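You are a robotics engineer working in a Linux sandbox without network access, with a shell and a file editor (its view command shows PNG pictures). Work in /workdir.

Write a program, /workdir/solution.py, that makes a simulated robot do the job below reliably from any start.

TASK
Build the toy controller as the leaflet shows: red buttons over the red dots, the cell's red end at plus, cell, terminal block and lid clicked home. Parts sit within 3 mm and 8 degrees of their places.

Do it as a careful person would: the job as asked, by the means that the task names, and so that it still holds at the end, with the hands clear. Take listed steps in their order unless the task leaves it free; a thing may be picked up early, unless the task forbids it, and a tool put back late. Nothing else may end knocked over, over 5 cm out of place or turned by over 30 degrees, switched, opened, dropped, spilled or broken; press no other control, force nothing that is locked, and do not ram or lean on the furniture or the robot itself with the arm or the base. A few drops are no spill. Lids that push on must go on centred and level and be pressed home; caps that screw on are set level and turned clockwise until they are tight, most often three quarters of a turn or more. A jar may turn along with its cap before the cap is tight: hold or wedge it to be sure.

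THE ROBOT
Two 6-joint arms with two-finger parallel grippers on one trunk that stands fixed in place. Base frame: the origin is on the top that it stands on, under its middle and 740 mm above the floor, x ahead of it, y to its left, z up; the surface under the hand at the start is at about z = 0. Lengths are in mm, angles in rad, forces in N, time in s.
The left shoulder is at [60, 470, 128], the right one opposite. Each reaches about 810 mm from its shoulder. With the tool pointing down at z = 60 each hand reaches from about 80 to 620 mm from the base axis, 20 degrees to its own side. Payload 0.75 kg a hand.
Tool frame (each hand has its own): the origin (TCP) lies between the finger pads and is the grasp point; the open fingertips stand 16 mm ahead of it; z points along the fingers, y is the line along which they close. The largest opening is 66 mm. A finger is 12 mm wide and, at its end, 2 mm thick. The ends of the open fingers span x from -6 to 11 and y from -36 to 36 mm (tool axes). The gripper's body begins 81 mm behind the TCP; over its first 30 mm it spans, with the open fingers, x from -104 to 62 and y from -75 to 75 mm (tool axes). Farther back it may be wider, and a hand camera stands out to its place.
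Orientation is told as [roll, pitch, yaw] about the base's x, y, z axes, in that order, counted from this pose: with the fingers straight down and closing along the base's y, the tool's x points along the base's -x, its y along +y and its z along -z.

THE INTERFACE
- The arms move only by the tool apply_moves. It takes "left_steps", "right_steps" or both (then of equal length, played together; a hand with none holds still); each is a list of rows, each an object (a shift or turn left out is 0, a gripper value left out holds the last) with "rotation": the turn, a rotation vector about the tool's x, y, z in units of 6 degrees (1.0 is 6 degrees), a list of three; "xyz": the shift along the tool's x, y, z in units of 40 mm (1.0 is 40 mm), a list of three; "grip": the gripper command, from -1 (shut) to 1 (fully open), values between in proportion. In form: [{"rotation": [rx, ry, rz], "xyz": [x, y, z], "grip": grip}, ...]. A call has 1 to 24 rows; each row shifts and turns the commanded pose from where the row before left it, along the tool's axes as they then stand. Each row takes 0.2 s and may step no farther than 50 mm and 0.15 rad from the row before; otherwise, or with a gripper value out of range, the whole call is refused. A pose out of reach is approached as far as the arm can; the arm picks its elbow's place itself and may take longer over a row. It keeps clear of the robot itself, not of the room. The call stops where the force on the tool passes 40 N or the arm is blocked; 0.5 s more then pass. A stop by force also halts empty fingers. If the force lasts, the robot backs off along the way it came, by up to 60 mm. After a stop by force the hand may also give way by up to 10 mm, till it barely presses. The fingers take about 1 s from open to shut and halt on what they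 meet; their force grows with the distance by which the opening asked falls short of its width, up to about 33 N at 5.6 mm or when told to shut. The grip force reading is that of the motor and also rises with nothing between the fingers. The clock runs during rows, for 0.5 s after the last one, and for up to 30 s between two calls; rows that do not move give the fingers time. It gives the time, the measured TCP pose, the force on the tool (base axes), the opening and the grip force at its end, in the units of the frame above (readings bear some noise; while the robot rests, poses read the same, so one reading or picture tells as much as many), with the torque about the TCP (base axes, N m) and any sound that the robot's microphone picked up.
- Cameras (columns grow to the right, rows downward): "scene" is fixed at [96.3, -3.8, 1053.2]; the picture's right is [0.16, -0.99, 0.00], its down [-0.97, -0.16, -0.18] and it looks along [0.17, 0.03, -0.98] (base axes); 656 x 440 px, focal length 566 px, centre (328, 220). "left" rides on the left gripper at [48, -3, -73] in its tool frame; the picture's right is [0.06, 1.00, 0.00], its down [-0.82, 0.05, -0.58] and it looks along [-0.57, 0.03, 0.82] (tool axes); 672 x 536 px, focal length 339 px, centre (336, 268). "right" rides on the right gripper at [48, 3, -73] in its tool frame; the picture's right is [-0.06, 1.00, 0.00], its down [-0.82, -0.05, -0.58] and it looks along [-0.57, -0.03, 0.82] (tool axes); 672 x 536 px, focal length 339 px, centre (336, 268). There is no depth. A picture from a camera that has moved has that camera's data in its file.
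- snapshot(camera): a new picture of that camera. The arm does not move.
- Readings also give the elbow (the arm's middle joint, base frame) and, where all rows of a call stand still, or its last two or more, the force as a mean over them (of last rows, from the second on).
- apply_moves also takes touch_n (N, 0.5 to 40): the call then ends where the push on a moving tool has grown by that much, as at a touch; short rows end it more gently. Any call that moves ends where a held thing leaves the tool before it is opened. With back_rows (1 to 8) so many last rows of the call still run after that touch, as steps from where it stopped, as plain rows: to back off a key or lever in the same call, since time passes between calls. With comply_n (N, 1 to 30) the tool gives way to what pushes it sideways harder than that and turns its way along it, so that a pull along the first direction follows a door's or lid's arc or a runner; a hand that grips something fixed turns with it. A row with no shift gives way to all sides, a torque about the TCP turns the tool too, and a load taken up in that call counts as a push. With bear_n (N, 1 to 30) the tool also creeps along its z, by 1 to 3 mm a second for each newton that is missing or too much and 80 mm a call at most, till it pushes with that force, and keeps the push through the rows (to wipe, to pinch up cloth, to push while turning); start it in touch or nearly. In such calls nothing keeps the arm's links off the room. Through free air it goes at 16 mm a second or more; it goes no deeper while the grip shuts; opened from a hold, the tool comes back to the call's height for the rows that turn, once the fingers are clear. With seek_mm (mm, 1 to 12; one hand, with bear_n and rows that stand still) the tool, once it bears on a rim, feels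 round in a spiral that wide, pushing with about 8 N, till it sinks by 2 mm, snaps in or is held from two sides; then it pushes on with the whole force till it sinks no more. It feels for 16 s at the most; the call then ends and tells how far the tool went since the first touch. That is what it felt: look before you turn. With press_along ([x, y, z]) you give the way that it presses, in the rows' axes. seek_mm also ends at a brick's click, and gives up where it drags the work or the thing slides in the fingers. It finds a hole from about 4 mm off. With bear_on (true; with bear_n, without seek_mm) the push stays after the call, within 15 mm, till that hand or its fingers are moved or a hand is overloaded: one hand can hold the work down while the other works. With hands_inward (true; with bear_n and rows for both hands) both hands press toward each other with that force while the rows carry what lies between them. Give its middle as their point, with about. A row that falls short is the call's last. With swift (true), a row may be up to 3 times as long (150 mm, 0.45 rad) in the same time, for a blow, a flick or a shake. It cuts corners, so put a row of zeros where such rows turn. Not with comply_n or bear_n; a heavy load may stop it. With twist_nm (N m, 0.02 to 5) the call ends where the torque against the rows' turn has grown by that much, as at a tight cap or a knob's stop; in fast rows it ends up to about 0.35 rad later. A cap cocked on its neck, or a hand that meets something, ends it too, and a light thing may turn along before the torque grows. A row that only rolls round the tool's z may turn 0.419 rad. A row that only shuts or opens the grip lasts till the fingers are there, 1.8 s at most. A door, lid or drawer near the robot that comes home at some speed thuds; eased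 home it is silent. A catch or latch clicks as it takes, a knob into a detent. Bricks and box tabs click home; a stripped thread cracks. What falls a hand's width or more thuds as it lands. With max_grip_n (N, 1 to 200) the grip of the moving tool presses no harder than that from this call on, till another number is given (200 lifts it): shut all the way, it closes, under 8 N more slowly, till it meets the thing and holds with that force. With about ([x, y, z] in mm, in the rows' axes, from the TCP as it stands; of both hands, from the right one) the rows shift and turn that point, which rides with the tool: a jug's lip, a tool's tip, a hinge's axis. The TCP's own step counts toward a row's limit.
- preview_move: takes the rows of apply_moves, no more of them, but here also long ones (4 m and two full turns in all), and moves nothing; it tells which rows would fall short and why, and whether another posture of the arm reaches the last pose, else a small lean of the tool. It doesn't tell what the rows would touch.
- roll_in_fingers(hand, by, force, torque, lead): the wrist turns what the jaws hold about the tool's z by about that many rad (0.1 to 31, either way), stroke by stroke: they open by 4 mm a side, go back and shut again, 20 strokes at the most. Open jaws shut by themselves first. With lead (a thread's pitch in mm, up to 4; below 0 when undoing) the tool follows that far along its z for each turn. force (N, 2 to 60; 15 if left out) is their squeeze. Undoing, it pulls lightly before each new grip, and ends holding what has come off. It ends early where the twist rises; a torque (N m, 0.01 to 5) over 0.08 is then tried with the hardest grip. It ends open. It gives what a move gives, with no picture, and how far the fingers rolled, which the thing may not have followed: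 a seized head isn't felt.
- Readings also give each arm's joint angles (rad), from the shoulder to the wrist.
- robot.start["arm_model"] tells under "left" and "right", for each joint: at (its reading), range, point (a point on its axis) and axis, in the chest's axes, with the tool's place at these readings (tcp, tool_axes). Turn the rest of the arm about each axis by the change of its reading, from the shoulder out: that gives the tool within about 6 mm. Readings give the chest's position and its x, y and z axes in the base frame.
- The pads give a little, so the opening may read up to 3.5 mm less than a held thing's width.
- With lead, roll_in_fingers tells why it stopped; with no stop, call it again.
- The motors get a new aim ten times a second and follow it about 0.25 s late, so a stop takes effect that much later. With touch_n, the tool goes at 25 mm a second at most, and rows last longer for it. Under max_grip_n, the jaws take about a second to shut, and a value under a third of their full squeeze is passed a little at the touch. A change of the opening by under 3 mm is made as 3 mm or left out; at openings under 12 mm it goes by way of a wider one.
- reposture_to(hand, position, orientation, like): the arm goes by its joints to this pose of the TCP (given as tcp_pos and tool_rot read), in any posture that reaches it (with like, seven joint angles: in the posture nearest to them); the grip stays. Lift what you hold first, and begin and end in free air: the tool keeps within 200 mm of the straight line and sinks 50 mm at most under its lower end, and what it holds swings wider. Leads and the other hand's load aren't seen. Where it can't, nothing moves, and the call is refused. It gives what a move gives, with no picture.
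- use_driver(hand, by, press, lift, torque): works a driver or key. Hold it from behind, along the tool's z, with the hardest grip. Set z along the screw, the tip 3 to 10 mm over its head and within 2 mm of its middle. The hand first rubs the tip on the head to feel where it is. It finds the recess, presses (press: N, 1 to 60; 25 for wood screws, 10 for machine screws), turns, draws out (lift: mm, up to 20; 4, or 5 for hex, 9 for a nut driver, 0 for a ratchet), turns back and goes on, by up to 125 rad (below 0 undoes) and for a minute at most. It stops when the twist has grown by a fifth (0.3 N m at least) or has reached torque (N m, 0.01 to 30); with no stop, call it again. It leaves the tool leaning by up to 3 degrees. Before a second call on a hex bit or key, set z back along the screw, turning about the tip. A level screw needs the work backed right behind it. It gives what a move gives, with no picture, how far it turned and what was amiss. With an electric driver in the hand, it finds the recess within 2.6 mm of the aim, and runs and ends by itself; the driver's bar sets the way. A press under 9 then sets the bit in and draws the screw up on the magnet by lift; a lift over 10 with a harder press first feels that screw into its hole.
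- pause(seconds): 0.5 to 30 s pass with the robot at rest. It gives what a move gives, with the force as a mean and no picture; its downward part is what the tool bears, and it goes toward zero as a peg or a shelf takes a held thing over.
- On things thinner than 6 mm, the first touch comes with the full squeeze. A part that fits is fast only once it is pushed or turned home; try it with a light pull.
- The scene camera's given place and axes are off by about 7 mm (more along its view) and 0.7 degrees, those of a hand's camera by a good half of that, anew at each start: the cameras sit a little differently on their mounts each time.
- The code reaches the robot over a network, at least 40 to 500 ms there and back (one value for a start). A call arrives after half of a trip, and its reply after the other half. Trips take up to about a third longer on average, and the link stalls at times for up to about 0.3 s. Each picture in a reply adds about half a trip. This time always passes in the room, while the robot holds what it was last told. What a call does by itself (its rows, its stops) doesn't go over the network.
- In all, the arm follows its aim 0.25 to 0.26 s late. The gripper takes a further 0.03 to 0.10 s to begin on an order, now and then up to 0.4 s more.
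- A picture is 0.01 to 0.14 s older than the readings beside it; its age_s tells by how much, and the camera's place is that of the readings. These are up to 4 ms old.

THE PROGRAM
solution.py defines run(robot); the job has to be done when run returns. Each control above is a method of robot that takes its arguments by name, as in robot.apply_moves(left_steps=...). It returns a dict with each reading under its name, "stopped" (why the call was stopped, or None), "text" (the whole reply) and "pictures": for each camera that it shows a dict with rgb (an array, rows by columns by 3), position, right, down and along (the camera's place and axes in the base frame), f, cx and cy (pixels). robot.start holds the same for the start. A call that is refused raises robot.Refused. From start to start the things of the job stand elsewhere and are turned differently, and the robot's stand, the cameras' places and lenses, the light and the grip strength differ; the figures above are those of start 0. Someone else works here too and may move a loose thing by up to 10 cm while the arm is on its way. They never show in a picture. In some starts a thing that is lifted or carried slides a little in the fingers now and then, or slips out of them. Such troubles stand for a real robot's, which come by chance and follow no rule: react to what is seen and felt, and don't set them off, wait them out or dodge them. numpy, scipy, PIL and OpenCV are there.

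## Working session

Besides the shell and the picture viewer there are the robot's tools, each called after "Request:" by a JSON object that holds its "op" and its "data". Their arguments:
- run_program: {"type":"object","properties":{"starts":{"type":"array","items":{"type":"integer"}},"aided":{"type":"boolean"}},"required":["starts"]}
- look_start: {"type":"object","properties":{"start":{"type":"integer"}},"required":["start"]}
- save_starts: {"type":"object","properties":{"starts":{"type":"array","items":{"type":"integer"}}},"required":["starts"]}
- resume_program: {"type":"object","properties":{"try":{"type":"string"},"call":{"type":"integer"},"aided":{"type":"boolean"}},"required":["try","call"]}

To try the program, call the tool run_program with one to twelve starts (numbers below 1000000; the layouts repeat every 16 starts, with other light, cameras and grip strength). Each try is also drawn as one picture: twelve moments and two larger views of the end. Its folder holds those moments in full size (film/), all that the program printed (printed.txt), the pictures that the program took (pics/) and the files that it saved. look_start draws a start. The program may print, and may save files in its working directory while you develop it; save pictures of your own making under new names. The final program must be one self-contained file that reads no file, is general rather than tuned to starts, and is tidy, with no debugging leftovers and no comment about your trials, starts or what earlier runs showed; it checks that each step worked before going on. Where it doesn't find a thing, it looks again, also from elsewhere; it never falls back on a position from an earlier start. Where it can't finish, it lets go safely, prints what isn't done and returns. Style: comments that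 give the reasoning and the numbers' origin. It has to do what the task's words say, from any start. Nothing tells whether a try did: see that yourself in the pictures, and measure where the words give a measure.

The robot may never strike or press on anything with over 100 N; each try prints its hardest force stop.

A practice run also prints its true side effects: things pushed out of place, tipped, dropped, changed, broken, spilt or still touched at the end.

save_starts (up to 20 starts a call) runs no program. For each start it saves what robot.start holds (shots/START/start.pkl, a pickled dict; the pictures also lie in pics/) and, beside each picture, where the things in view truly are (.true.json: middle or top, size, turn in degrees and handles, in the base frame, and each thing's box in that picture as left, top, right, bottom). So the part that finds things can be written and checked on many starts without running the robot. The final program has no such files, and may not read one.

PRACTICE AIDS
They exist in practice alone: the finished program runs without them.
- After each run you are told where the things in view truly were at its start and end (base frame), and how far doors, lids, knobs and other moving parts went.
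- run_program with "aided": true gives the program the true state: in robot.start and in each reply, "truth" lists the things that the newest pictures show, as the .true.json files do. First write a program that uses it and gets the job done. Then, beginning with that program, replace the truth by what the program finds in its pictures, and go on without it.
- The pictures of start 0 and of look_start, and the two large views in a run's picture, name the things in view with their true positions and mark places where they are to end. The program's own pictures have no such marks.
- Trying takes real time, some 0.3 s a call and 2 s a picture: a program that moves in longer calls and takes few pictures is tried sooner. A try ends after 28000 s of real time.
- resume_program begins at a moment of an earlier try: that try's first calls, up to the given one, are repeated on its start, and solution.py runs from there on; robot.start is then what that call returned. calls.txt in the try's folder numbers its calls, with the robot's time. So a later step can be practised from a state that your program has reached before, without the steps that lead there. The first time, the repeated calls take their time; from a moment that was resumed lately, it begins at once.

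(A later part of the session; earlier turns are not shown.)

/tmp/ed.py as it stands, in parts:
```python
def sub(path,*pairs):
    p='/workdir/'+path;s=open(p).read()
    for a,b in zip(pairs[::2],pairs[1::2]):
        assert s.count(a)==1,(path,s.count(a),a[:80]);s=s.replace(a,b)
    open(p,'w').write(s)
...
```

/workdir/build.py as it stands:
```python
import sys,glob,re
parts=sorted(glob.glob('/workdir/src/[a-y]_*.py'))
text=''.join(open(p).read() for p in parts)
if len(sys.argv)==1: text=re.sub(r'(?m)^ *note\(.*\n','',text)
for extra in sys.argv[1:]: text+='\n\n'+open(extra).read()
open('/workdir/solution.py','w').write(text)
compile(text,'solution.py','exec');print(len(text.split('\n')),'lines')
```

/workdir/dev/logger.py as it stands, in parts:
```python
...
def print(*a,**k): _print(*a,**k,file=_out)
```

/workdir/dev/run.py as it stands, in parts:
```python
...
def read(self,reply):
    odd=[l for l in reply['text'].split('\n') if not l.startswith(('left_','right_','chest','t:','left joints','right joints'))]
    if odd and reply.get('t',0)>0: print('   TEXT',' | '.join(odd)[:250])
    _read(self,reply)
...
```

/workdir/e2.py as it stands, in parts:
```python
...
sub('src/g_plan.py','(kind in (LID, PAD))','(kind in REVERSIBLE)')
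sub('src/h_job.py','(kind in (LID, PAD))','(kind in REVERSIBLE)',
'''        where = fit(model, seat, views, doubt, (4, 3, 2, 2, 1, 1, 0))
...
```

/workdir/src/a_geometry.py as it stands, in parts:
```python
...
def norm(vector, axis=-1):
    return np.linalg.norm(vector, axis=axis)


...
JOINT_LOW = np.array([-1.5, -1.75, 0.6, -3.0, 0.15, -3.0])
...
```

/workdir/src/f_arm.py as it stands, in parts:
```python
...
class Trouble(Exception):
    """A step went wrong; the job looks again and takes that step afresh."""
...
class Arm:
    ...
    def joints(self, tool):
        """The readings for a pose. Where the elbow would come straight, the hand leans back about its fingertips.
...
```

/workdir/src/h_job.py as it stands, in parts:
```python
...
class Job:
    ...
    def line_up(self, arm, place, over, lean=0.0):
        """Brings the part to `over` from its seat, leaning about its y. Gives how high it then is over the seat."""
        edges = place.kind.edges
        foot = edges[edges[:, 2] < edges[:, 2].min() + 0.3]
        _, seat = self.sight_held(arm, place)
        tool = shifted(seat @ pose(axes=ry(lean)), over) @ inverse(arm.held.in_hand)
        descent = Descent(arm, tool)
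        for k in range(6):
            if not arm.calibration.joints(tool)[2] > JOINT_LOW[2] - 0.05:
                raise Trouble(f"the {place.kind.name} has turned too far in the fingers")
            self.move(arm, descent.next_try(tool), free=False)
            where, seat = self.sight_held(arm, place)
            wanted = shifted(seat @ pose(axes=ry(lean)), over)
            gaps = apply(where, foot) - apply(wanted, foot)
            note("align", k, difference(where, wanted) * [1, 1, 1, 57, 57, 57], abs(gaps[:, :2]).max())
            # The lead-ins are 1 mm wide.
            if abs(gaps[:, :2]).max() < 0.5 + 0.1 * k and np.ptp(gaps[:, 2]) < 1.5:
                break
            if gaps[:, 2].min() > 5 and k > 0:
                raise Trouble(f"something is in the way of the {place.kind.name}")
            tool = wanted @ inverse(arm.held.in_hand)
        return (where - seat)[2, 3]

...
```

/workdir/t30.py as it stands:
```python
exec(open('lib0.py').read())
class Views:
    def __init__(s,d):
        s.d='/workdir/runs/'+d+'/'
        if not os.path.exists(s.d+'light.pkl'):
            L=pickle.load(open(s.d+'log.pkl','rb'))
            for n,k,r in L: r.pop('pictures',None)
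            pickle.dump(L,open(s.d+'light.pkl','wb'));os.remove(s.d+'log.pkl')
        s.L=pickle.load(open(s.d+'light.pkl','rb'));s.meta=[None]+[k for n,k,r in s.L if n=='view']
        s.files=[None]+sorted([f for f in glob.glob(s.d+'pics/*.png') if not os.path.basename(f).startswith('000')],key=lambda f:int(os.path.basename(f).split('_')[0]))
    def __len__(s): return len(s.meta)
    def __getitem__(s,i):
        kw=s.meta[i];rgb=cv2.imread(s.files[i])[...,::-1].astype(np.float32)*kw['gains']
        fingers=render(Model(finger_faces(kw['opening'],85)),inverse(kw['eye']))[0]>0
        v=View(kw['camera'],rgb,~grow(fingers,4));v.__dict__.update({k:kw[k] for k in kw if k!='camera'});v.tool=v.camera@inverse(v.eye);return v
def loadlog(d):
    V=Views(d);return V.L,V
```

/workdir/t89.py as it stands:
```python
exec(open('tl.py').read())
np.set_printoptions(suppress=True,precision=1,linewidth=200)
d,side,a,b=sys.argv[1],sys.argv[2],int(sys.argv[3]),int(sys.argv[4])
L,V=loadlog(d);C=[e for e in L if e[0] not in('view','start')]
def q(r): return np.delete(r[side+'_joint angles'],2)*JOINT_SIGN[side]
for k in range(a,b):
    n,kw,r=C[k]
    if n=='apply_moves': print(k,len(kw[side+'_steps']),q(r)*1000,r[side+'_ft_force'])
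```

```bash
cd /workdir; cat > /tmp/e.py <<'EOF'
exec(open('/workdir/ed.py').read())
sub('src/h_job.py',
"""            if not arm.calibration.joints(tool)[2] > JOINT_LOW[2] - 0.05:
                raise Trouble(f"the {place.kind.name} has turned too far in the fingers")
""",
"""            if not arm.calibration.joints(tool)[2] > JOINT_LOW[2] + 0.05:       # so far out, the arm is too erratic
                raise Trouble(f"the {place.kind.name} is held too awkwardly to be fitted")
""")
EOF
python3 /tmp/e.py; python3 build.py dev/logger.py dev/run.py
```

```text
2294 lines
```

Request:
{"op": "run_program", "data": {"starts": [5008,2116,9013,42,49,62,59,56], "aided": true}}

```text
start 5008: the program ran to its end; ended at 1069 s after 542 calls; force stops 0; side effects: none; picture: runs/031_start5008/film.png
truly, at the start (base frame, mm): large micro switch middle [303.0, 322.0, 20.0], turned 154.0 degrees; large micro switch middle [169.0, 199.0, 9.0], turned -59.0 degrees; large micro switch middle [208.0, 250.0, 20.0], turned -80.0 degrees; large micro switch middle [313.0, 376.0, 5.0], turned 166.0 degrees; large micro switch middle [355.0, 312.0, 20.0], turned 177.0 degrees; large micro switch middle [336.0, 147.0, 20.0], turned 100.0 degrees; large micro switch middle [463.0, 216.0, 20.0], turned -5.0 degrees; large micro switch middle [374.0, 269.0, 20.0], turned -96.0 degrees; wooden key pad middle [268.0, -150.0, 21.0], turned -90.0 degrees; wooden key pad middle [290.0, -192.0, 21.0], turned -69.0 degrees; wooden key pad middle [453.0, -174.0, 21.0], turned 14.0 degrees; wooden key pad middle [431.0, -204.0, 21.0], turned -166.0 degrees; wooden key pad middle [399.0, -307.0, 21.0], turned 167.0 degrees; wooden key pad middle [362.0,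 -153.0, 21.0], turned -145.0 degrees; wooden key pad middle [375.0, -242.0, 21.0], turned 147.0 degrees; rechargeable cell middle [348.0, 211.0, 18.0], turned 20.0 degrees
truly, at the end (base frame, mm): large micro switch middle [261.0, -43.0, 23.0], turned -180.0 degrees; large micro switch middle [284.0, -66.0, 23.0], turned -90.0 degrees; large micro switch middle [284.0, 50.0, 23.0], turned -90.0 degrees; large micro switch middle [306.0, -43.0, 23.0], turned 0.0 degrees; large micro switch middle [284.0, -19.0, 23.0], turned 90.0 degrees; large micro switch middle [284.0, 97.0, 23.0], turned 90.0 degrees; large micro switch middle [261.0, 73.0, 23.0], turned 180.0 degrees; large micro switch middle [307.0, 73.0, 23.0], turned 0.0 degrees; wooden key pad middle [284.0, 43.0, 43.0], turned 180.0 degrees; wooden key pad middle [284.0, 104.0, 43.0], turned 180.0 degrees; wooden key pad middle [313.0, -43.0, 43.0], turned 90.0 degrees; wooden key pad middle [284.0, -13.0, 43.0], turned 0.0 degrees; wooden key pad middle [253.0, -42.0, 43.0], turned -90.0 degrees; wooden key pad middle [314.0, 73.0, 43.0], turned 90.0 degrees; wooden key pad middle [283.0, -73.0, 43.0], turned 180.0 degrees; wooden key pad middle [254.0, 73.0, 43.0], turned 90.0 degrees
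wall 1584 cpu 195 troubles 0 rss 439

start 2116: the program ran to its end; ended at 1436 s after 684 calls; force stops 0; side effects: none; picture: runs/031_start2116/film.png
truly, at the start (base frame, mm): large micro switch middle [215.0, 388.0, 9.0], turned -123.0 degrees; large micro switch middle [179.0, 172.0, 5.0], turned -83.0 degrees; large micro switch middle [166.0, 225.0, 9.0], turned -87.0 degrees; large micro switch middle [178.0, 336.0, 5.0], turned -124.0 degrees; large micro switch middle [405.0, 225.0, 20.0], turned -1.0 degrees; large micro switch middle [361.0, 169.0, 20.0], turned 177.0 degrees; large micro switch middle [439.0, 167.0, 20.0], turned 169.0 degrees; large micro switch middle [495.0, 161.0, 20.0], turned 0.0 degrees; wooden key pad middle [254.0, -227.0, 21.0], turned 180.0 degrees; wooden key pad middle [409.0, -183.0, 21.0], turned -74.0 degrees; wooden key pad middle [368.0, -217.0, 21.0], turned 60.0 degrees; wooden key pad middle [311.0, -239.0, 21.0], turned -59.0 degrees; wooden key pad middle [409.0, -333.0, 10.0], turned 158.0 degrees; rechargeable cell middle [296.0, 213.0, 18.0], turned -156.0 degrees; terminal block middle [487.0, 189.0, 17.0], turned 3.0 degrees; controller lid middle [459.0, -2.0, 22.0], turned -98.0 degrees
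truly, at the end (base frame, mm): large micro switch middle [261.0, -43.0, 23.0], turned -180.0 degrees; large micro switch middle [307.0, -43.0, 23.0], turned 0.0 degrees; large micro switch middle [307.0, 73.0, 23.0], turned 0.0 degrees; large micro switch middle [284.0, -66.0, 23.0], turned -90.0 degrees; large micro switch middle [261.0, 73.0, 23.0], turned -180.0 degrees; large micro switch middle [284.0, 95.0, 23.0], turned 90.0 degrees; large micro switch middle [284.0, 50.0, 23.0], turned -90.0 degrees; large micro switch middle [284.0, -20.0, 23.0], turned 90.0 degrees; wooden key pad middle [254.0, -44.0, 43.0], turned -89.0 degrees; wooden key pad middle [283.0, 102.0, 43.0], turned 0.0 degrees; wooden key pad middle [284.0, -74.0, 43.0], turned 0.0 degrees; wooden key pad middle [284.0, 42.0, 43.0], turned 0.0 degrees; wooden key pad middle [313.0, 72.0, 43.0], turned 90.0 degrees; wooden key pad middle [314.0, -43.0, 43.0], turned -89.0 degrees; wooden key pad middle [284.0, -14.0, 43.0], turned -180.0 degrees; wooden key pad middle [253.0, 73.0, 43.0], turned -89.0 degrees
wall 2166 cpu 358 troubles 1 rss 466

start 9013: the program ran to its end; ended at 1145 s after 583 calls; force stops 0; side effects: none; picture: runs/031_start9013/film.png
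truly, at the start (base frame, mm): large micro switch middle [282.0, 235.0, 20.0], turned 31.0 degrees; large micro switch middle [209.0, 203.0, 20.0], turned -22.0 degrees; large micro switch middle [188.0, 135.0, 9.0], turned -90.0 degrees; large micro switch middle [193.0, 316.0, 9.0], turned -117.0 degrees; large micro switch middle [429.0, 149.0, 20.0], turned 158.0 degrees; large micro switch middle [349.0, 224.0, 20.0], turned -164.0 degrees; large micro switch middle [429.0, 192.0, 20.0], turned -40.0 degrees; large micro switch middle [330.0, 96.0, 20.0], turned 80.0 degrees; wooden key pad middle [279.0, -272.0, 21.0], turned 137.0 degrees; wooden key pad middle [424.0, -194.0, 21.0], turned 62.0 degrees; wooden key pad middle [472.0, -198.0, 21.0], turned -93.0 degrees; wooden key pad middle [288.0, -373.0, 21.0], turned 104.0 degrees; wooden key pad middle [410.0, -353.0, 21.0], turned -103.0 degrees; wooden key pad middle [311.0, -319.0, 21.0], turned 0.0 degrees; wooden key pad middle [476.0, -257.0, 21.0], turned 27.0 degrees; wooden key pad middle [396.0, -261.0, 21.0], turned -109.0 degrees
truly, at the end (base frame, mm): large micro switch middle [306.0, 23.0, 23.0], turned 0.0 degrees; large micro switch middle [283.0, 0.0, 23.0], turned -89.0 degrees; large micro switch middle [307.0, -93.0, 23.0], turned 0.0 degrees; large micro switch middle [284.0, -116.0, 23.0], turned -90.0 degrees; large micro switch middle [283.0, -71.0, 23.0], turned 90.0 degrees; large micro switch middle [283.0, 46.0, 23.0], turned 90.0 degrees; large micro switch middle [260.0, 22.0, 23.0], turned -180.0 degrees; large micro switch middle [261.0, -94.0, 23.0], turned -180.0 degrees; wooden key pad middle [283.0, -64.0, 43.0], turned 180.0 degrees; wooden key pad middle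 [283.0, 52.0, 43.0], turned -180.0 degrees; wooden key pad middle [314.0, 22.0, 43.0], turned -90.0 degrees; wooden key pad middle [253.0, -94.0, 43.0], turned 91.0 degrees; wooden key pad middle [254.0, 23.0, 43.0], turned 90.0 degrees; wooden key pad middle [313.0, -94.0, 43.0], turned 90.0 degrees; wooden key pad middle [283.0, -124.0, 43.0], turned -180.0 degrees; wooden key pad middle [284.0, -8.0, 43.0], turned 0.0 degrees
wall 1607 cpu 226 troubles 0 rss 496

start 42: the program ran to its end; ended at 1332 s after 594 calls; force stops 0; side effects: none; picture: runs/031_start42/film.png
truly, at the start (base frame, mm): large micro switch middle [174.0, 271.0, 9.0], turned -141.0 degrees; large micro switch middle [179.0, 157.0, 9.0], turned -23.0 degrees; large micro switch middle [188.0, 58.0, 9.0], turned -96.0 degrees; large micro switch middle [149.0, 208.0, 9.0], turned 62.0 degrees; large micro switch middle [302.0, 77.0, 20.0], turned -93.0 degrees; large micro switch middle [261.0, 155.0, 20.0], turned 14.0 degrees; large micro switch middle [355.0, 176.0, 20.0], turned 3.0 degrees; large micro switch middle [450.0, 77.0, 20.0], turned -53.0 degrees; wooden key pad middle [272.0, -373.0, 21.0], turned 172.0 degrees; wooden key pad middle [347.0, -267.0, 21.0], turned 144.0 degrees; wooden key pad middle [357.0, -353.0, 21.0], turned -174.0 degrees; wooden key pad middle [424.0, -299.0, 21.0], turned 58.0 degrees; wooden key pad middle [456.0, -362.0, 21.0], turned -44.0 degrees; wooden key pad middle [368.0, -305.0, 21.0], turned 5.0 degrees; wooden key pad middle [305.0, -408.0, 21.0], turned -130.0 degrees; wooden key pad middle [409.0, -404.0, 21.0], turned -125.0 degrees
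truly, at the end (base frame, mm): large micro switch middle [260.0, -144.0, 23.0], turned -180.0 degrees; large micro switch middle [283.0, -121.0, 23.0], turned 90.0 degrees; large micro switch middle [306.0, -143.0, 23.0], turned 0.0 degrees; large micro switch middle [260.0, -27.0, 23.0], turned -180.0 degrees; large micro switch middle [283.0, -50.0, 23.0], turned -90.0 degrees; large micro switch middle [283.0, -4.0, 23.0], turned 90.0 degrees; large micro switch middle [306.0, -27.0, 23.0], turned 0.0 degrees; wooden key pad middle [283.0, -114.0, 43.0], turned -180.0 degrees; wooden key pad middle [313.0, -143.0, 43.0], turned -90.0 degrees; wooden key pad middle [283.0, -174.0, 43.0], turned -180.0 degrees; wooden key pad middle [283.0, -58.0, 43.0], turned -180.0 degrees; wooden key pad middle [253.0, -28.0, 43.0], turned -90.0 degrees; wooden key pad middle [283.0, 2.0, 43.0], turned -180.0 degrees; wooden key pad middle [253.0, -144.0, 43.0], turned -90.0 degrees; wooden key pad middle [313.0, -27.0, 43.0], turned -90.0 degrees; rechargeable cell middle [259.0, -85.0, 22.0], turned -91.0 degrees
wall 1874 cpu 215 troubles 0 rss 444

start 49: the program ran to its end; ended at 1384 s after 640 calls; force stops 0; side effects: none; picture: runs/031_start49/film.png
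truly, at the start (base frame, mm): large micro switch middle [279.0, 199.0, 20.0], turned 132.0 degrees; large micro switch middle [164.0, 162.0, 9.0], turned -41.0 degrees; large micro switch middle [208.0, 67.0, 20.0], turned 77.0 degrees; large micro switch middle [308.0, 270.0, 9.0], turned -88.0 degrees; large micro switch middle [320.0, 97.0, 20.0], turned 136.0 degrees; large micro switch middle [522.0, 62.0, 5.0], turned -98.0 degrees; large micro switch middle [428.0, 213.0, 20.0], turned 137.0 degrees; large micro switch middle [321.0, 48.0, 20.0], turned -101.0 degrees; wooden key pad middle [345.0, -312.0, 21.0], turned -43.0 degrees; wooden key pad middle [417.0, -245.0, 21.0], turned -179.0 degrees; wooden key pad middle [427.0, -378.0, 21.0], turned 169.0 degrees; wooden key pad middle [450.0, -336.0, 21.0], turned -174.0 degrees; wooden key pad middle [297.0, -238.0, 21.0], turned 24.0 degrees; wooden key pad middle [303.0, -412.0, 21.0], turned 83.0 degrees; wooden key pad middle [256.0, -335.0, 21.0], turned 122.0 degrees; wooden key pad middle [318.0, -350.0, 21.0], turned -46.0 degrees
truly, at the end (base frame, mm): large micro switch middle [284.0, -166.0, 23.0], turned -90.0 degrees; large micro switch middle [284.0, -120.0, 23.0], turned 90.0 degrees; large micro switch middle [261.0, -143.0, 23.0], turned -180.0 degrees; large micro switch middle [307.0, -27.0, 23.0], turned 0.0 degrees; large micro switch middle [261.0, -27.0, 23.0], turned 180.0 degrees; large micro switch middle [306.0, -143.0, 23.0], turned 0.0 degrees; large micro switch middle [283.0, -4.0, 23.0], turned 90.0 degrees; wooden key pad middle [254.0, -144.0, 43.0], turned -90.0 degrees; wooden key pad middle [253.0, -28.0, 43.0], turned -90.0 degrees; wooden key pad middle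 [314.0, -27.0, 43.0], turned -90.0 degrees; wooden key pad middle [284.0, -57.0, 43.0], turned -180.0 degrees; wooden key pad middle [283.0, 2.0, 43.0], turned -179.0 degrees; wooden key pad middle [284.0, -174.0, 43.0], turned 0.0 degrees; wooden key pad middle [283.0, -114.0, 43.0], turned 0.0 degrees; wooden key pad middle [314.0, -143.0, 43.0], turned -90.0 degrees; rechargeable cell middle [260.0, -85.0, 21.0], turned -90.0 degrees
wall 2115 cpu 263 troubles 0 rss 497

start 62: the program ran to its end; ended at 1674 s after 712 calls; force stops 0; side effects: none; picture: runs/031_start62/film.png
truly, at the start (base frame, mm): large micro switch middle [274.0, 273.0, 20.0], turned 119.0 degrees; large micro switch middle [210.0, 125.0, 20.0], turned 70.0 degrees; large micro switch middle [189.0, 205.0, 14.0], turned -179.0 degrees; large micro switch middle [308.0, 255.0, 20.0], turned -85.0 degrees; large micro switch middle [516.0, 153.0, 5.0], turned 78.0 degrees; large micro switch middle [348.0, 238.0, 20.0], turned -96.0 degrees; large micro switch middle [483.0, 241.0, 20.0], turned 3.0 degrees; large micro switch middle [528.0, 75.0, 14.0], turned -67.0 degrees; wooden key pad middle [380.0, -330.0, 21.0], turned 152.0 degrees; wooden key pad middle [452.0, -300.0, 21.0], turned -134.0 degrees; wooden key pad middle [433.0, -241.0, 21.0], turned 62.0 degrees; wooden key pad middle [302.0, -220.0, 21.0], turned -147.0 degrees; wooden key pad middle [271.0, -307.0, 21.0], turned -32.0 degrees; wooden key pad middle [406.0, -372.0, 21.0], turned 156.0 degrees; wooden key pad middle [325.0, -310.0, 18.0], turned -138.0 degrees; wooden key pad middle [408.0, -287.0, 21.0], turned 34.0 degrees
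truly, at the end (base frame, mm): large micro switch middle [283.0, -71.0, 23.0], turned 90.0 degrees; large micro switch middle [306.0, 22.0, 23.0], turned 0.0 degrees; large micro switch middle [283.0, -117.0, 23.0], turned -90.0 degrees; large micro switch middle [260.0, 22.0, 23.0], turned -180.0 degrees; large micro switch middle [260.0, -94.0, 23.0], turned -180.0 degrees; large micro switch middle [283.0, 45.0, 23.0], turned 90.0 degrees; large micro switch middle [283.0, -1.0, 23.0], turned -89.0 degrees; large micro switch middle [306.0, -94.0, 23.0], turned 0.0 degrees; wooden key pad middle [254.0, 23.0, 43.0], turned 90.0 degrees; wooden key pad middle [283.0, 53.0, 43.0], turned 180.0 degrees; wooden key pad middle [313.0, -94.0, 43.0], turned 90.0 degrees; wooden key pad middle [253.0, -94.0, 43.0], turned 90.0 degrees; wooden key pad middle [283.0, -124.0, 43.0], turned 0.0 degrees; wooden key pad middle [283.0, -8.0, 43.0], turned 180.0 degrees; wooden key pad middle [283.0, -64.0, 43.0], turned 180.0 degrees; wooden key pad middle [313.0, 22.0, 43.0], turned 89.0 degrees
wall 2423 cpu 356 troubles 1 rss 456

start 59: the program ran to its end; ended at 1290 s after 636 calls; force stops 0; side effects: none; picture: runs/031_start59/film.png
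truly, at the start (base frame, mm): large micro switch middle [226.0, 368.0, 9.0], turned 4.0 degrees; large micro switch middle [172.0, 213.0, 9.0], turned -129.0 degrees; large micro switch middle [214.0, 157.0, 20.0], turned 17.0 degrees; large micro switch middle [180.0, 378.0, 9.0], turned 155.0 degrees; large micro switch middle [484.0, 304.0, 20.0], turned 3.0 degrees; large micro switch middle [373.0, 208.0, 20.0], turned 123.0 degrees; large micro switch middle [496.0, 273.0, 20.0], turned -25.0 degrees; large micro switch middle [489.0, 216.0, 20.0], turned 162.0 degrees; wooden key pad middle [284.0, -258.0, 21.0], turned -160.0 degrees; wooden key pad middle [489.0, -154.0, 21.0], turned 54.0 degrees; wooden key pad middle [442.0, -198.0, 21.0], turned 150.0 degrees; wooden key pad middle [296.0, -197.0, 21.0], turned 86.0 degrees; wooden key pad middle [436.0, -307.0, 21.0], turned 130.0 degrees; wooden key pad middle [367.0, -363.0, 10.0], turned 129.0 degrees; wooden key pad middle [401.0, -196.0, 21.0], turned 60.0 degrees; wooden key pad middle [366.0, -247.0, 21.0], turned 175.0 degrees
truly, at the end (base frame, mm): large micro switch middle [306.0, -43.0, 23.0], turned 0.0 degrees; large micro switch middle [261.0, -43.0, 23.0], turned -180.0 degrees; large micro switch middle [284.0, 50.0, 23.0], turned -90.0 degrees; large micro switch middle [284.0, -66.0, 23.0], turned -90.0 degrees; large micro switch middle [261.0, 73.0, 23.0], turned 180.0 degrees; large micro switch middle [284.0, 96.0, 23.0], turned 90.0 degrees; large micro switch middle [307.0, 73.0, 23.0], turned 0.0 degrees; large micro switch middle [284.0, -20.0, 23.0], turned 90.0 degrees; wooden key pad middle [254.0, -43.0, 43.0], turned 91.0 degrees; wooden key pad middle [314.0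, -43.0, 43.0], turned 91.0 degrees; wooden key pad middle [314.0, 73.0, 43.0], turned -90.0 degrees; wooden key pad middle [283.0, 103.0, 43.0], turned 0.0 degrees; wooden key pad middle [253.0, 72.0, 43.0], turned 90.0 degrees; wooden key pad middle [284.0, -13.0, 43.0], turned -180.0 degrees; wooden key pad middle [284.0, 43.0, 43.0], turned 1.0 degrees; wooden key pad middle [284.0, -73.0, 43.0], turned -180.0 degrees
wall 1977 cpu 271 troubles 0 rss 484

start 56: the program ran to its end; ended at 1228 s after 575 calls; force stops 0; side effects: none; picture: runs/031_start56/film.png
truly, at the start (base frame, mm): large micro switch middle [302.0, 275.0, 5.0], turned 23.0 degrees; large micro switch middle [204.0, 158.0, 20.0], turned 161.0 degrees; large micro switch middle [164.0, 127.0, 9.0], turned -62.0 degrees; large micro switch middle [292.0, 294.0, 9.0], turned -60.0 degrees; large micro switch middle [431.0, 29.0, 20.0], turned -41.0 degrees; large micro switch middle [445.0, 86.0, 20.0], turned -86.0 degrees; large micro switch middle [409.0, 95.0, 20.0], turned 82.0 degrees; large micro switch middle [481.0, 170.0, 20.0], turned 140.0 degrees; wooden key pad middle [426.0, -347.0, 21.0], turned -155.0 degrees; wooden key pad middle [342.0, -420.0, 21.0], turned 39.0 degrees; wooden key pad middle [380.0, -330.0, 21.0], turned -60.0 degrees; wooden key pad middle [435.0, -270.0, 21.0], turned -166.0 degrees; wooden key pad middle [383.0, -268.0, 21.0], turned -122.0 degrees; wooden key pad middle [401.0, -424.0, 21.0], turned 40.0 degrees; wooden key pad middle [290.0, -414.0, 21.0], turned -52.0 degrees; wooden key pad middle [479.0, -280.0, 21.0], turned -143.0 degrees
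truly, at the end (base frame, mm): large micro switch middle [261.0, -144.0, 23.0], turned -180.0 degrees; large micro switch middle [261.0, -28.0, 23.0], turned -180.0 degrees; large micro switch middle [307.0, -144.0, 23.0], turned 0.0 degrees; large micro switch middle [284.0, -121.0, 23.0], turned 90.0 degrees; large micro switch middle [284.0, -167.0, 23.0], turned -90.0 degrees; large micro switch middle [284.0, -51.0, 23.0], turned -90.0 degrees; large micro switch middle [284.0, -5.0, 23.0], turned 90.0 degrees; large micro switch middle [307.0, -28.0, 23.0], turned 0.0 degrees; wooden key pad middle [254.0, -28.0, 43.0], turned -90.0 degrees; wooden key pad middle [254.0, -144.0, 43.0], turned 90.0 degrees; wooden key pad middle [284.0, 2.0, 43.0], turned 180.0 degrees; wooden key pad middle [284.0, -58.0, 43.0], turned 180.0 degrees; wooden key pad middle [315.0, -28.0, 43.0], turned -90.0 degrees; wooden key pad middle [314.0, -144.0, 43.0], turned 90.0 degrees; wooden key pad middle [284.0, -114.0, 43.0], turned 0.0 degrees; wooden key pad middle [284.0, -174.0, 43.0], turned 180.0 degrees
wall 1929 cpu 318 troubles 0 rss 478
```

```bash
cd /workdir; cat > summ.py <<'EOF'
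import sys,glob,re,numpy as np
for d in sorted(glob.glob('runs/%s_*'%sys.argv[1])):
    T=open(d+'/debug.txt').read().split('\n');res={};call=0;ev=[];plans=0;downs=0
    for i,l in enumerate(T):
        m=re.match(r'   look #(\d+) (\w+).* call (\d+)',l)
        if m: look,call=int(m[1]),int(m[3])
        if l.startswith('TROUBLE'): ev.append('  #%d c%d %s'%(look,call,l))
        if 'TEXT' in l and 'snap' not in l: ev.append('  #%d c%d %s'%(look,call,l[:110]))
        if l.startswith('PLAN'): plans+=1
        if l.startswith('down'): downs+=1
        m=re.match(r'RESULT (.*?) \[(.*?)\] (\S+) (\w+)',l)
        if m:
            e=np.array(m[2].split(),float);res[m[1]]=(e,float(m[3]),m[4])
            if (float(m[3])<.45 or np.hypot(*e[:2])>2.5 or abs(e[2])>1.9 and 'cell' not in l): ev.append('  #%d doubt %s'%(look,re.sub(' +',' ',l)))
    E=np.array([e for e,_,_ in res.values()])
    print(d[5:],[l for l in T if l.startswith(('The contr','Not done','Stopped'))],'plans',plans,'downs',downs,'n',len(res),'max xy %.1f z %.1f ang %.1f'%(np.hypot(E[:,0],E[:,1]).max(),abs(E[:,2]).max(),np.linalg.norm(E[:,3:],axis=1).max()),'minmerit %.2f'%min(m for _,m,_ in res.values()))
    for e in ev: print(e)
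EOF
python3 summ.py 031
```

```text
031_start2116 ['The controller is built.'] plans 43 downs 22 n 19 max xy 0.8 z 0.8 ang 3.1 minmerit 0.70
  #124 c359 TROUBLE the fingers don't hold the switch as they should
031_start42 ['The controller is built.'] plans 29 downs 21 n 19 max xy 0.8 z 1.0 ang 2.6 minmerit 0.73
031_start49 ['The controller is built.'] plans 33 downs 22 n 19 max xy 0.8 z 1.1 ang 2.8 minmerit 0.68
  #63 c171    TEXT heard: pop
031_start5008 ['The controller is built.'] plans 26 downs 23 n 19 max xy 1.5 z 0.9 ang 3.0 minmerit 0.68
031_start56 ['The controller is built.'] plans 31 downs 22 n 19 max xy 0.9 z 1.0 ang 2.3 minmerit 0.77
031_start59 ['The controller is built.'] plans 34 downs 22 n 19 max xy 1.0 z 1.2 ang 1.7 minmerit 0.66
031_start62 ['The controller is built.'] plans 43 downs 19 n 19 max xy 0.5 z 1.0 ang 2.8 minmerit 0.73
  #107 c309 TROUBLE the fingers don't hold the switch as they should
031_start9013 ['The controller is built.'] plans 29 downs 19 n 19 max xy 0.8 z 0.8 ang 2.4 minmerit 0.74
```

```bash
cd /workdir; f(){ n=$(grep -n "look #$2 " runs/$1/debug.txt | cut -d: -f1); sed -n "$((n-$3)),$((n+$4))p" runs/$1/debug.txt | sed -E 's/ +/ /g; s/\[ /[/g; s/ \]/]/g' | cut -c1-150; echo; }; f 031_start49 63 22 22; f 031_start2116 124 4 14; f 031_start62 107 4 14; cat tl.py | head -50
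```

```text
held [-0.67 -0. 0.22 0. -0. -0.] 0.0 False
fixture [0.03 0.07] 0.17
 look #58 left grid [-0.3 0.47 -0.18] call 161 cpu 88
held [-0.67 0. 0.22 0. -0. 0.] 0.0 False
fixture [0.05 0.04] 0.16
align 0 [-0.26 -0.7 0.52 -0.15 -0.11 -0.18] 0.75
 look #59 left grid [-0.16 0.6 0.29] call 163 cpu 88
held [-0.67 0. 0.22 -0. -0. 0.] 0.0 False
fixture [0.07 0.08] 0.16
align 1 [-0.37 2.84 0.24 0.04 0.04 0.25] 2.89
 look #60 left grid [-0.05 0.58 -0.01] call 165 cpu 89
held [-0.45 -0. -0.22 -0. -0. -0.] -0.0 False
fixture [0.01 0.04] 0.16
align 2 [0.6 1.03 0.3 0.14 -0.2 0.03] 1.05
 look #61 left grid [-0.39 0.76 0.34] call 167 cpu 89
held [-0.67 0. 0.22 -0. -0. 0.] 0.0 False
fixture [0.1 0.07] 0.15
align 3 [-1.1 0.05 -1.05 0.12 0.13 0.2] 1.14
 look #62 left grid [-0.02 0.22 0.05] call 169 cpu 90
held [-0.45 0. -0.22 0. 0. 0.] -0.0 False
fixture [0.08 0.05] 0.15
align 4 [-0.76 0.38 1.12 -0.2 0.16 -0.08] 0.79
 look #63 left grid [-0.12 0.73 0.36] call 171 cpu 90
fixture [-0.46 0.1] 0.15
down False [0.73 0.21 1.39 -0.11 -0.06 -0.16] [-1.1, 1.7, 4.7] 0
push 10 [0.56 23.84 21.] 0
 TEXT heard: snap
 TEXT heard: pop
push 16 [0.71 23.9 21.17] 1
 look #64 right grid [-0.36 0.39 0.62] call 181 cpu 91
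 look #65 right grid [0.41 -0.06 0.32] call 183 cpu 91
fixture [-0.58 -0.52] 0.24
fixture [-0.33 -0.24] 0.27
RESULT terminal block [0.04 -0.01 1.07 -1.24 0.6 0.1] 0.86 True
PLAN switch [-298.12 145.14 18.9] [-0. -0. 1.] 0.9 left left switch 3 1.17 None 394.8 9.7 0.0
 look #66 left grid [0.34 0.16 0.1] call 186 cpu 94
over 0 [-1.43 -0. -0.39]
over 1 [0.11 -0.17 0.51]
take switch [0.43 0.33 -0.42]
opening 8.8 9.7 33.0
 look #67 left grid [-0.12 0.21 0.31] call 191 cpu 95
at grasp [0.46 0. -0.92 0. 0.1 0.] -0.18 0.9 0.82
 look #68 left grid [-0.02 0.19 -0.32] call 194 cpu 96
held [-0.67 -0. 0.78 -0. -0. 0.] 0.0 False
fixture [-0.26 -0.43] 0.15

 look #123 left grid [-0.59 0.27 0.54] call 355 cpu 244
over 0 [-0.31 0.51 -1.17]
take switch [0.56 0.82 0.68]
opening 14.8 15.8 33.0
 look #124 left grid [-0.45 0.02 0.04] call 359 cpu 246
at grasp [0.34 0. 0.21 0. -0.16 0.] 0.15 -0.21 1.47
Trying again, since the fingers don't hold the switch as they should.
TROUBLE the fingers don't hold the switch as they should
 look #125 left grid [-0.02 0.05 -0.11] call 363 cpu 247
PLAN switch [-156.98 -102.76 4.96] [-0. 1. -0.] 0.85 left None 8.25 None 814.0 27.8 0.0
 look #126 left grid [-0.45 -0.21 0.23] call 365 cpu 250
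over 0 [0.98 0.93 -0.92]
over 1 [-1.62 -0.09 0.21]
over 2 [0.18 -0.03 0.13]
take switch [-0.14 -0.01 -0.38]
opening 26.8 27.8 32.5
 look #127 left grid [-0.23 0.21 0.05] call 371 cpu 252
at grasp [-0.48 0. -1.35 0. -0.1 -0.] 0.57 0.95 0.45
 look #128 left grid [-0.63 0.12 -0.02] call 374 cpu 252

over 2 [-0.61 -1.14 0.18]
over 3 [1.19 -0.25 1.25]
take switch [0.33 0.08 -0.59]
opening 8.6 9.7 33.1
 look #107 left NOGRID [-0.12 -0.25 0.17] call 309 cpu 160
at grasp [1.08 0. -0.64 0. -0.16 0.] -0.48 -0.3 0.81
Trying again, since the fingers don't hold the switch as they should.
TROUBLE the fingers don't hold the switch as they should
 look #108 left grid [-0.06 -0.43 -0.21] call 313 cpu 161
PLAN switch [-109.99 244.23 13.84] [-1. 0. 0.] 0.8 left None 8.08 None 731.5 9.7 29.85
 look #109 left NOGRID [0.28 0.07 0.23] call 316 cpu 165
over 0 [-1.59 -3.25 0.46]
over 1 [0.9 -0.49 1.13]
over 2 [0.26 -0.8 0.9]
take switch [-1.23 -0.43 -2.89]
opening 8.6 9.7 32.6
 look #110 left NOGRID [0.2 -0.12 0.01] call 322 cpu 181
at grasp [-2.53 0. -1.98 -0. 0.06 0.] 0.67 0.63 0.22
 look #111 left grid [-0.33 -0.3 0.17] call 325 cpu 181

exec(open('/workdir/t30.py').read())
KINDS={k.name:k for k in (CELL,TERMINAL,SWITCH,PAD,LID)}
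def tile(v,point=None,r=30,size=360,model=None,where=None,label='',gain=None):
    if point is None and v.held:
        where=v.camera@inverse(v.eye)@v.held[1] if where is None else where;model=KINDS[v.held[0]].model;point=where[:3,3]
    if point is None: point=(v.camera@inverse(v.eye)@pose([3.5,0,16]))[:3,3]
    c=project(v.camera,np.array(point,float));R=int(r*FOCAL/norm(v.camera[:3,3]-point))
    c=np.clip(c,R,np.array(SIZE)-R);win=(int(c[0])-R,int(c[1])-R,int(c[0])+R,int(c[1])+R);s=size/(2*R)
    im=cv2.resize(zoom(v.rgb,win,1,gain),(size,size),interpolation=cv2.INTER_CUBIC)
    if model is not None: outline(im,model,inverse(v.camera)@where,s,win,(0,255,255))
    cv2.putText(im,str(label),(3,16),0,.55,(255,255,255),2);return im
def replay(L,side):
    """yields (snapshot count, name, kwargs, reply, aims of the rows, reading)"""
    s=0;T=None
    for nm,k,r in L:
        if nm=='snapshot': s+=1
        if nm=='reposture_to' and k['hand']==side:
            T=pose(k['position'],Rotation.from_euler('xyz',k['orientation']).as_matrix()@FINGERS_DOWN);aims=[solve_joints(side,T)]
        elif nm=='apply_moves' and side+'_steps' in k and T is not None:
            aims=[]
            for x in k[side+'_steps']:
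                T=T@pose(np.array(x.get('xyz',[0,0,0.]))*40,rot(np.array(x.get('rotation',[0,0,0.]))*6*DEG));aims.append(solve_joints(side,T))
        else: continue
        yield s,nm,k,r,np.array(aims),np.delete(r[side+'_joint angles'],2)*JOINT_SIGN[side]
def ortho(v,xr,yr,z,s=10,step=5,O=np.eye(4)):
    X,Y=np.meshgrid((np.arange(xr[0]*s,xr[1]*s)+.5)/s,-(np.arange(-yr[1]*s,-yr[0]*s)+.5)/s)
    P=apply(O,np.c_[X.ravel(),Y.ravel(),np.full(X.size,z)]);u=(project(v.camera,P)-.5).astype(np.float32).reshape(*X.shape,2)
    im=cv2.remap(v.rgb[:,:,::-1].copy(),u[...,0],u[...,1],cv2.INTER_CUBIC)
    im=np.clip(im*(235/np.percentile(im,99)),0,255).astype(np.uint8)
    for x in range(int(np.ceil(xr[0]/step))*step,xr[1],step):
        for y in range(int(np.ceil(yr[0]/step))*step,yr[1],step): cv2.circle(im,(int((x-xr[0])*s),int((yr[1]-y)*s)),1,(255,0,255),-1)
        if x%5==0: cv2.putText(im,str(x),(int((x-xr[0])*s)-8,12),0,.45,(0,255,255),1)
    return im
View.doubt=0
```

```bash
cd /workdir; grep -h -o "heard: [a-z ,]*" runs/*/debug.txt | sort | uniq -c; grep -l "heard: pop" runs/*/debug.txt; grep -c pop runs/024*/calls.txt; head -5 runs/031_start49/calls.txt; sed -n 170,182p runs/031_start49/calls.txt | cut -c1-220; ls runs/031_start49; for d in runs/02[123]_* runs/031_*; do grep -h "RESULT terminal" $d/debug.txt | tail -1 | awk '{gsub(/[\[\]]/," "); printf "%s ", $6}'; done; echo; for d in runs/02[123]_* runs/031_*; do grep -h "RESULT lid" $d/debug.txt | tail -1 | awk '{gsub(/[\[\]]/," "); printf "%s ", $5}'; done
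```

```text
      2 heard: pop
    154 heard: snap
      2 heard: snap 
      1 heard: thud 
runs/022_start2/debug.txt
runs/031_start49/debug.txt
runs/024_start2116/calls.txt:0
runs/024_start3321/calls.txt:0
runs/024_start4431/calls.txt:0
runs/024_start5008/calls.txt:0
runs/024_start6410/calls.txt:0
runs/024_start7315/calls.txt:0
runs/024_start8204/calls.txt:0
runs/024_start9013/calls.txt:0
1 2.3 s reposture_to
2 4.4 s reposture_to
3 7.3 s apply_moves
4 7.6 s snapshot
5 12.3 s apply_moves
170 379.4 s apply_moves
171 379.7 s snapshot
172 382.1 s apply_moves
173 383.1 s apply_moves
174 385.1 s apply_moves
175 386.1 s apply_moves
176 387.3 s apply_moves
177 389.1 s apply_moves
178 394.8 s apply_moves
179 400.5 s apply_moves
180 402.0 s apply_moves
181 402.3 s snapshot
182 405.7 s apply_moves
calls.txt
debug.txt
film
film.png
light.pkl
pics
printed.txt
solution.py
0.09 -0.14 0.02 -0.17 -0.11 -0.08 -0. -0.25 -0.06 0.05 0.05 0.2 0.25 -0.23 -0.09 -0.07 -0.08 -0.09 0.04 -0.06 -0.06 0.04 -0.19 0.19 -0.09 0.04 1.07 0.13 -0.1 -0.05 0.02 0.04 
-0.59 -0.66 -0.68 -0.75 -0.81 -0.63 -0.64 -0.75 -0.67 -0.64 -0.63 -0.64 -0.72 -0.49 -0.8 -0.49 -0.73 -0.7 -0.63 -0.46 -0.69 -0.7 -0.7 -0.57 -0.48 -0.58 -0.36 -0.55 -0.66 -0.66 -0.61 
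```

```bash
cd /workdir; export OMP_NUM_THREADS=1; cat > t91.py <<'EOF'
exec(open('tl.py').read())
np.set_printoptions(suppress=True,precision=1,linewidth=200)
d,side,a,b=sys.argv[1],sys.argv[2],int(sys.argv[3]),int(sys.argv[4])
L,V=loadlog(d);C=[e for e in L if e[0] not in('view','start')]
for k in range(a,b):
    n,kw,r=C[k]
    if n=='apply_moves' and side+'_steps' in kw: print(k,len(kw[side+'_steps']),r['t'],r[side+'_tcp_pos'],r[side+'_ft_force'],r[side+'_opening'],r.get('heard'),np.sum([np.array(x.get('xyz',[0,0,0.]))*40 for x in kw[side+'_steps']],0))
EOF
python3 t91.py 031_start49 left 166 180
```

```text
167 11 376.9 [305.1, -78.5, 41.6] [1.1, -0.4, 0.8] 9.8 None [ 0.4  0.1 -0.5]
169 5 379.4 [304.6, -79.5, 34.3] [-1.1, 1.7, 4.7] 9.8 None [-3.2  0.4  8.8]
171 6 382.1 [304.7, -80.0, 33.9] [-0.8, -0.4, 14.5] 9.8 None [-15.9   1.4  17.5]
172 1 383.1 [304.7, -80.0, 34.0] [2.1, -1.9, 8.2] 9.8 None [ 15.4  -1.2 -18. ]
173 6 385.1 [304.8, -80.0, 33.5] [-1.4, 1.3, 20.1] 9.8 snap [-24.2   4.   28.1]
174 1 386.1 [305.0, -80.2, 34.3] [2.2, -4.4, 7.7] 9.8 pop [ 22.9  -3.5 -29.2]
175 1 387.3 [303.2, -79.2, 30.8] [0.3, -1.6, 1.1] 19.8 None [0. 0. 0.]
176 4 389.1 [303.7, -79.0, 76.4] [0.8, -1.7, -2.9] 19.8 None [ 25.1  -5.1 -60. ]
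177 23 394.8 [300.0, 400.8, 151.8] [3.6, -1.9, 1.0] 19.8 None [-194.7  228.3 -144.1]
```

```bash
cd /workdir; export OMP_NUM_THREADS=1; grep -n -B8 -A8 "heard: pop" runs/022_start2/debug.txt | sed -E 's/ +/ /g; s/\[ /[/g; s/ \]/]/g' | cut -c1-150; cat > t92.py <<'EOF'
exec(open('tl.py').read())
np.set_printoptions(suppress=True,precision=1,linewidth=200)
for d in sorted(glob.glob('runs/02[23]_*')+glob.glob('runs/031_*')):
    d=d[5:];L,V=loadlog(d);C=[e for e in L if e[0] not in('view','start')]
    out=[]
    for k,(n,kw,r) in enumerate(C):
        if r.get('heard') and n=='apply_moves' and 'snap' in r['heard']:
            side=list(kw)[0].split('_')[0];op=r[side+'_opening']
            if op>3:
                p=np.array(r[side+'_tcp_pos']);b=[e for e in C[:k] if side+'_tcp_pos' in e[2]][-1][2];n1=C[k+1][2]
                out.append('%s w%.0f rows%d dz %.1f Fz %.0f | next dz %.1f Fz %.0f %s'%(side[0],op,len(kw[side+'_steps']),p[2]-b[side+'_tcp_pos'][2],r[side+'_ft_force'][2],n1[side+'_tcp_pos'][2]-p[2],n1[side+'_ft_force'][2],n1.get('heard') or ''))
    print(d,' || '.join(out))
EOF
python3 t92.py
```

```text
624-align 4 [0.23 2.55 3.67 0.3 0.33 -0.23] 2.66
625- look #187 right grid [-0.34 -0.38 0.34] call 540 cpu 224
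626-held [0.22 0. 0.11 0. -0. -0.] 0.0 False
627-fixture [0.4 -0.29] 0.09
628-align 5 [0.26 2.84 3.27 0.37 0.1 -0.4] 2.99
629- look #188 right grid [-0.5 -0.74 -0.13] call 542 cpu 224
630-fixture [0.38 -0.04] 0.09
631-down False [-2.3 7.29 13.9 1.26 1.57 -0.6] [2.9, -0.9, 22.7] 0
632: TEXT heard: pop
633- look #189 right grid [-0.39 -0.67 -0.23] call 545 cpu 224
634-fixture [0.43 0.36] 0.09
635-down True [-0.08 6.85 8.23 0.8 1.08 -0.65] [-0.8, -5.5, 17.2] 0
636- look #190 right grid [-0.36 -0.21 0.21] call 547 cpu 224
637-held [-0.44 0. -6.93 0. 0. -0.] 0.2 True
638-fixture [0.24 0.13] 0.09
639- look #191 right grid [-0.35 -0.59 -0.13] call 549 cpu 224
640-held [0.22 0. -1.01 0. 0. -0.] 0.0 False
022_start10 r w10 rows6 dz -1.0 Fz 17 | next dz 0.0 Fz 8  || r w20 rows6 dz -1.0 Fz 20 | next dz 0.1 Fz 8 
022_start100 l w10 rows1 dz -0.8 Fz 5 | next dz 0.0 Fz -0  || r w20 rows6 dz -3.6 Fz 18 | next dz 0.0 Fz 3 
022_start102 l w10 rows6 dz -0.9 Fz 23 | next dz 0.1 Fz 6  || r w20 rows6 dz -1.4 Fz 19 | next dz 0.1 Fz 6 
022_start107 l w10 rows1 dz -0.5 Fz 6 | next dz 0.1 Fz 1  || l w21 rows6 dz -1.4 Fz 22 | next dz 0.3 Fz 6 
022_start108 r w10 rows6 dz -1.3 Fz 20 | next dz 0.3 Fz 4  || r w20 rows6 dz -1.2 Fz 14 | next dz 0.1 Fz 7 
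022_start2 l w10 rows6 dz -1.0 Fz 21 | next dz 0.1 Fz 7  || r w20 rows6 dz -1.5 Fz 20 | next dz 0.3 Fz 2 
022_start5 r w10 rows6 dz -1.3 Fz 23 | next dz 0.3 Fz 6  || r w20 rows6 dz -1.2 Fz 17 | next dz 0.2 Fz 2 
022_start8 r w10 rows6 dz -0.9 Fz 16 | next dz 0.1 Fz 8 
023_start17 l w10 rows6 dz -1.1 Fz 19 | next dz 0.1 Fz 6  || r w20 rows6 dz -0.8 Fz 23 | next dz 0.0 Fz 11 
023_start18 l w10 rows1 dz -0.6 Fz 6 | next dz -0.6 Fz 2  || r w20 rows6 dz -1.5 Fz 18 | next dz 0.2 Fz 5 
023_start22 l w10 rows6 dz -1.0 Fz 16 | next dz 0.1 Fz 3  || l w20 rows6 dz -1.0 Fz 19 | next dz 0.1 Fz 5 
023_start23 l w10 rows6 dz -1.3 Fz 23 | next dz 0.1 Fz 5  || r w21 rows6 dz -1.0 Fz 19 | next dz 0.1 Fz 0 
023_start24 r w10 rows6 dz -1.0 Fz 15 | next dz 0.1 Fz 5  || r w20 rows6 dz -1.1 Fz 21 | next dz 0.2 Fz 7 
023_start27 l w10 rows6 dz -1.5 Fz 15 | next dz 0.1 Fz 4  || l w20 rows6 dz -1.3 Fz 22 | next dz 0.3 Fz 6 
023_start29 l w10 rows6 dz -0.9 Fz 22 | next dz 0.0 Fz 6  || r w21 rows6 dz -0.9 Fz 21 | next dz 0.0 Fz 5 
023_start30 l w10 rows6 dz -1.3 Fz 16 | next dz 0.1 Fz 6  || r w21 rows6 dz -1.3 Fz 19 | next dz 0.2 Fz 5 
031_start2116 l w10 rows6 dz -0.8 Fz 15 | next dz 0.1 Fz 4  || r w20 rows6 dz -3.5 Fz 10 | next dz 0.0 Fz 3 
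031_start42 r w10 rows6 dz -0.9 Fz 16 | next dz 0.0 Fz 9  || r w20 rows6 dz -0.8 Fz 20 | next dz 0.0 Fz 5 
031_start49 l w10 rows6 dz -0.5 Fz 20 | next dz 0.8 Fz 8 pop || r w20 rows6 dz -1.1 Fz 17 | next dz 0.0 Fz 3 
031_start5008 l w10 rows6 dz -1.3 Fz 14 | next dz 0.2 Fz 6  || l w20 rows6 dz -1.4 Fz 20 | next dz 0.3 Fz 3 
031_start56 r w10 rows6 dz -1.0 Fz 17 | next dz 0.1 Fz 9  || r w20 rows6 dz -2.4 Fz 13 | next dz 0.1 Fz 6 
031_start59 l w10 rows6 dz -1.3 Fz 21 | next dz 0.3 Fz 4  || l w21 rows20 dz -2.4 Fz 12 | next dz 0.1 Fz 6 
031_start62 l w10 rows6 dz -1.4 Fz 17 | next dz 0.0 Fz 6  || r w20 rows6 dz -1.2 Fz 21 | next dz 0.1 Fz 5 
031_start9013 r w10 rows6 dz -1.3 Fz 22 | next dz 0.3 Fz 8  || r w20 rows6 dz -1.3 Fz 20 | next dz 0.2 Fz 7 
```

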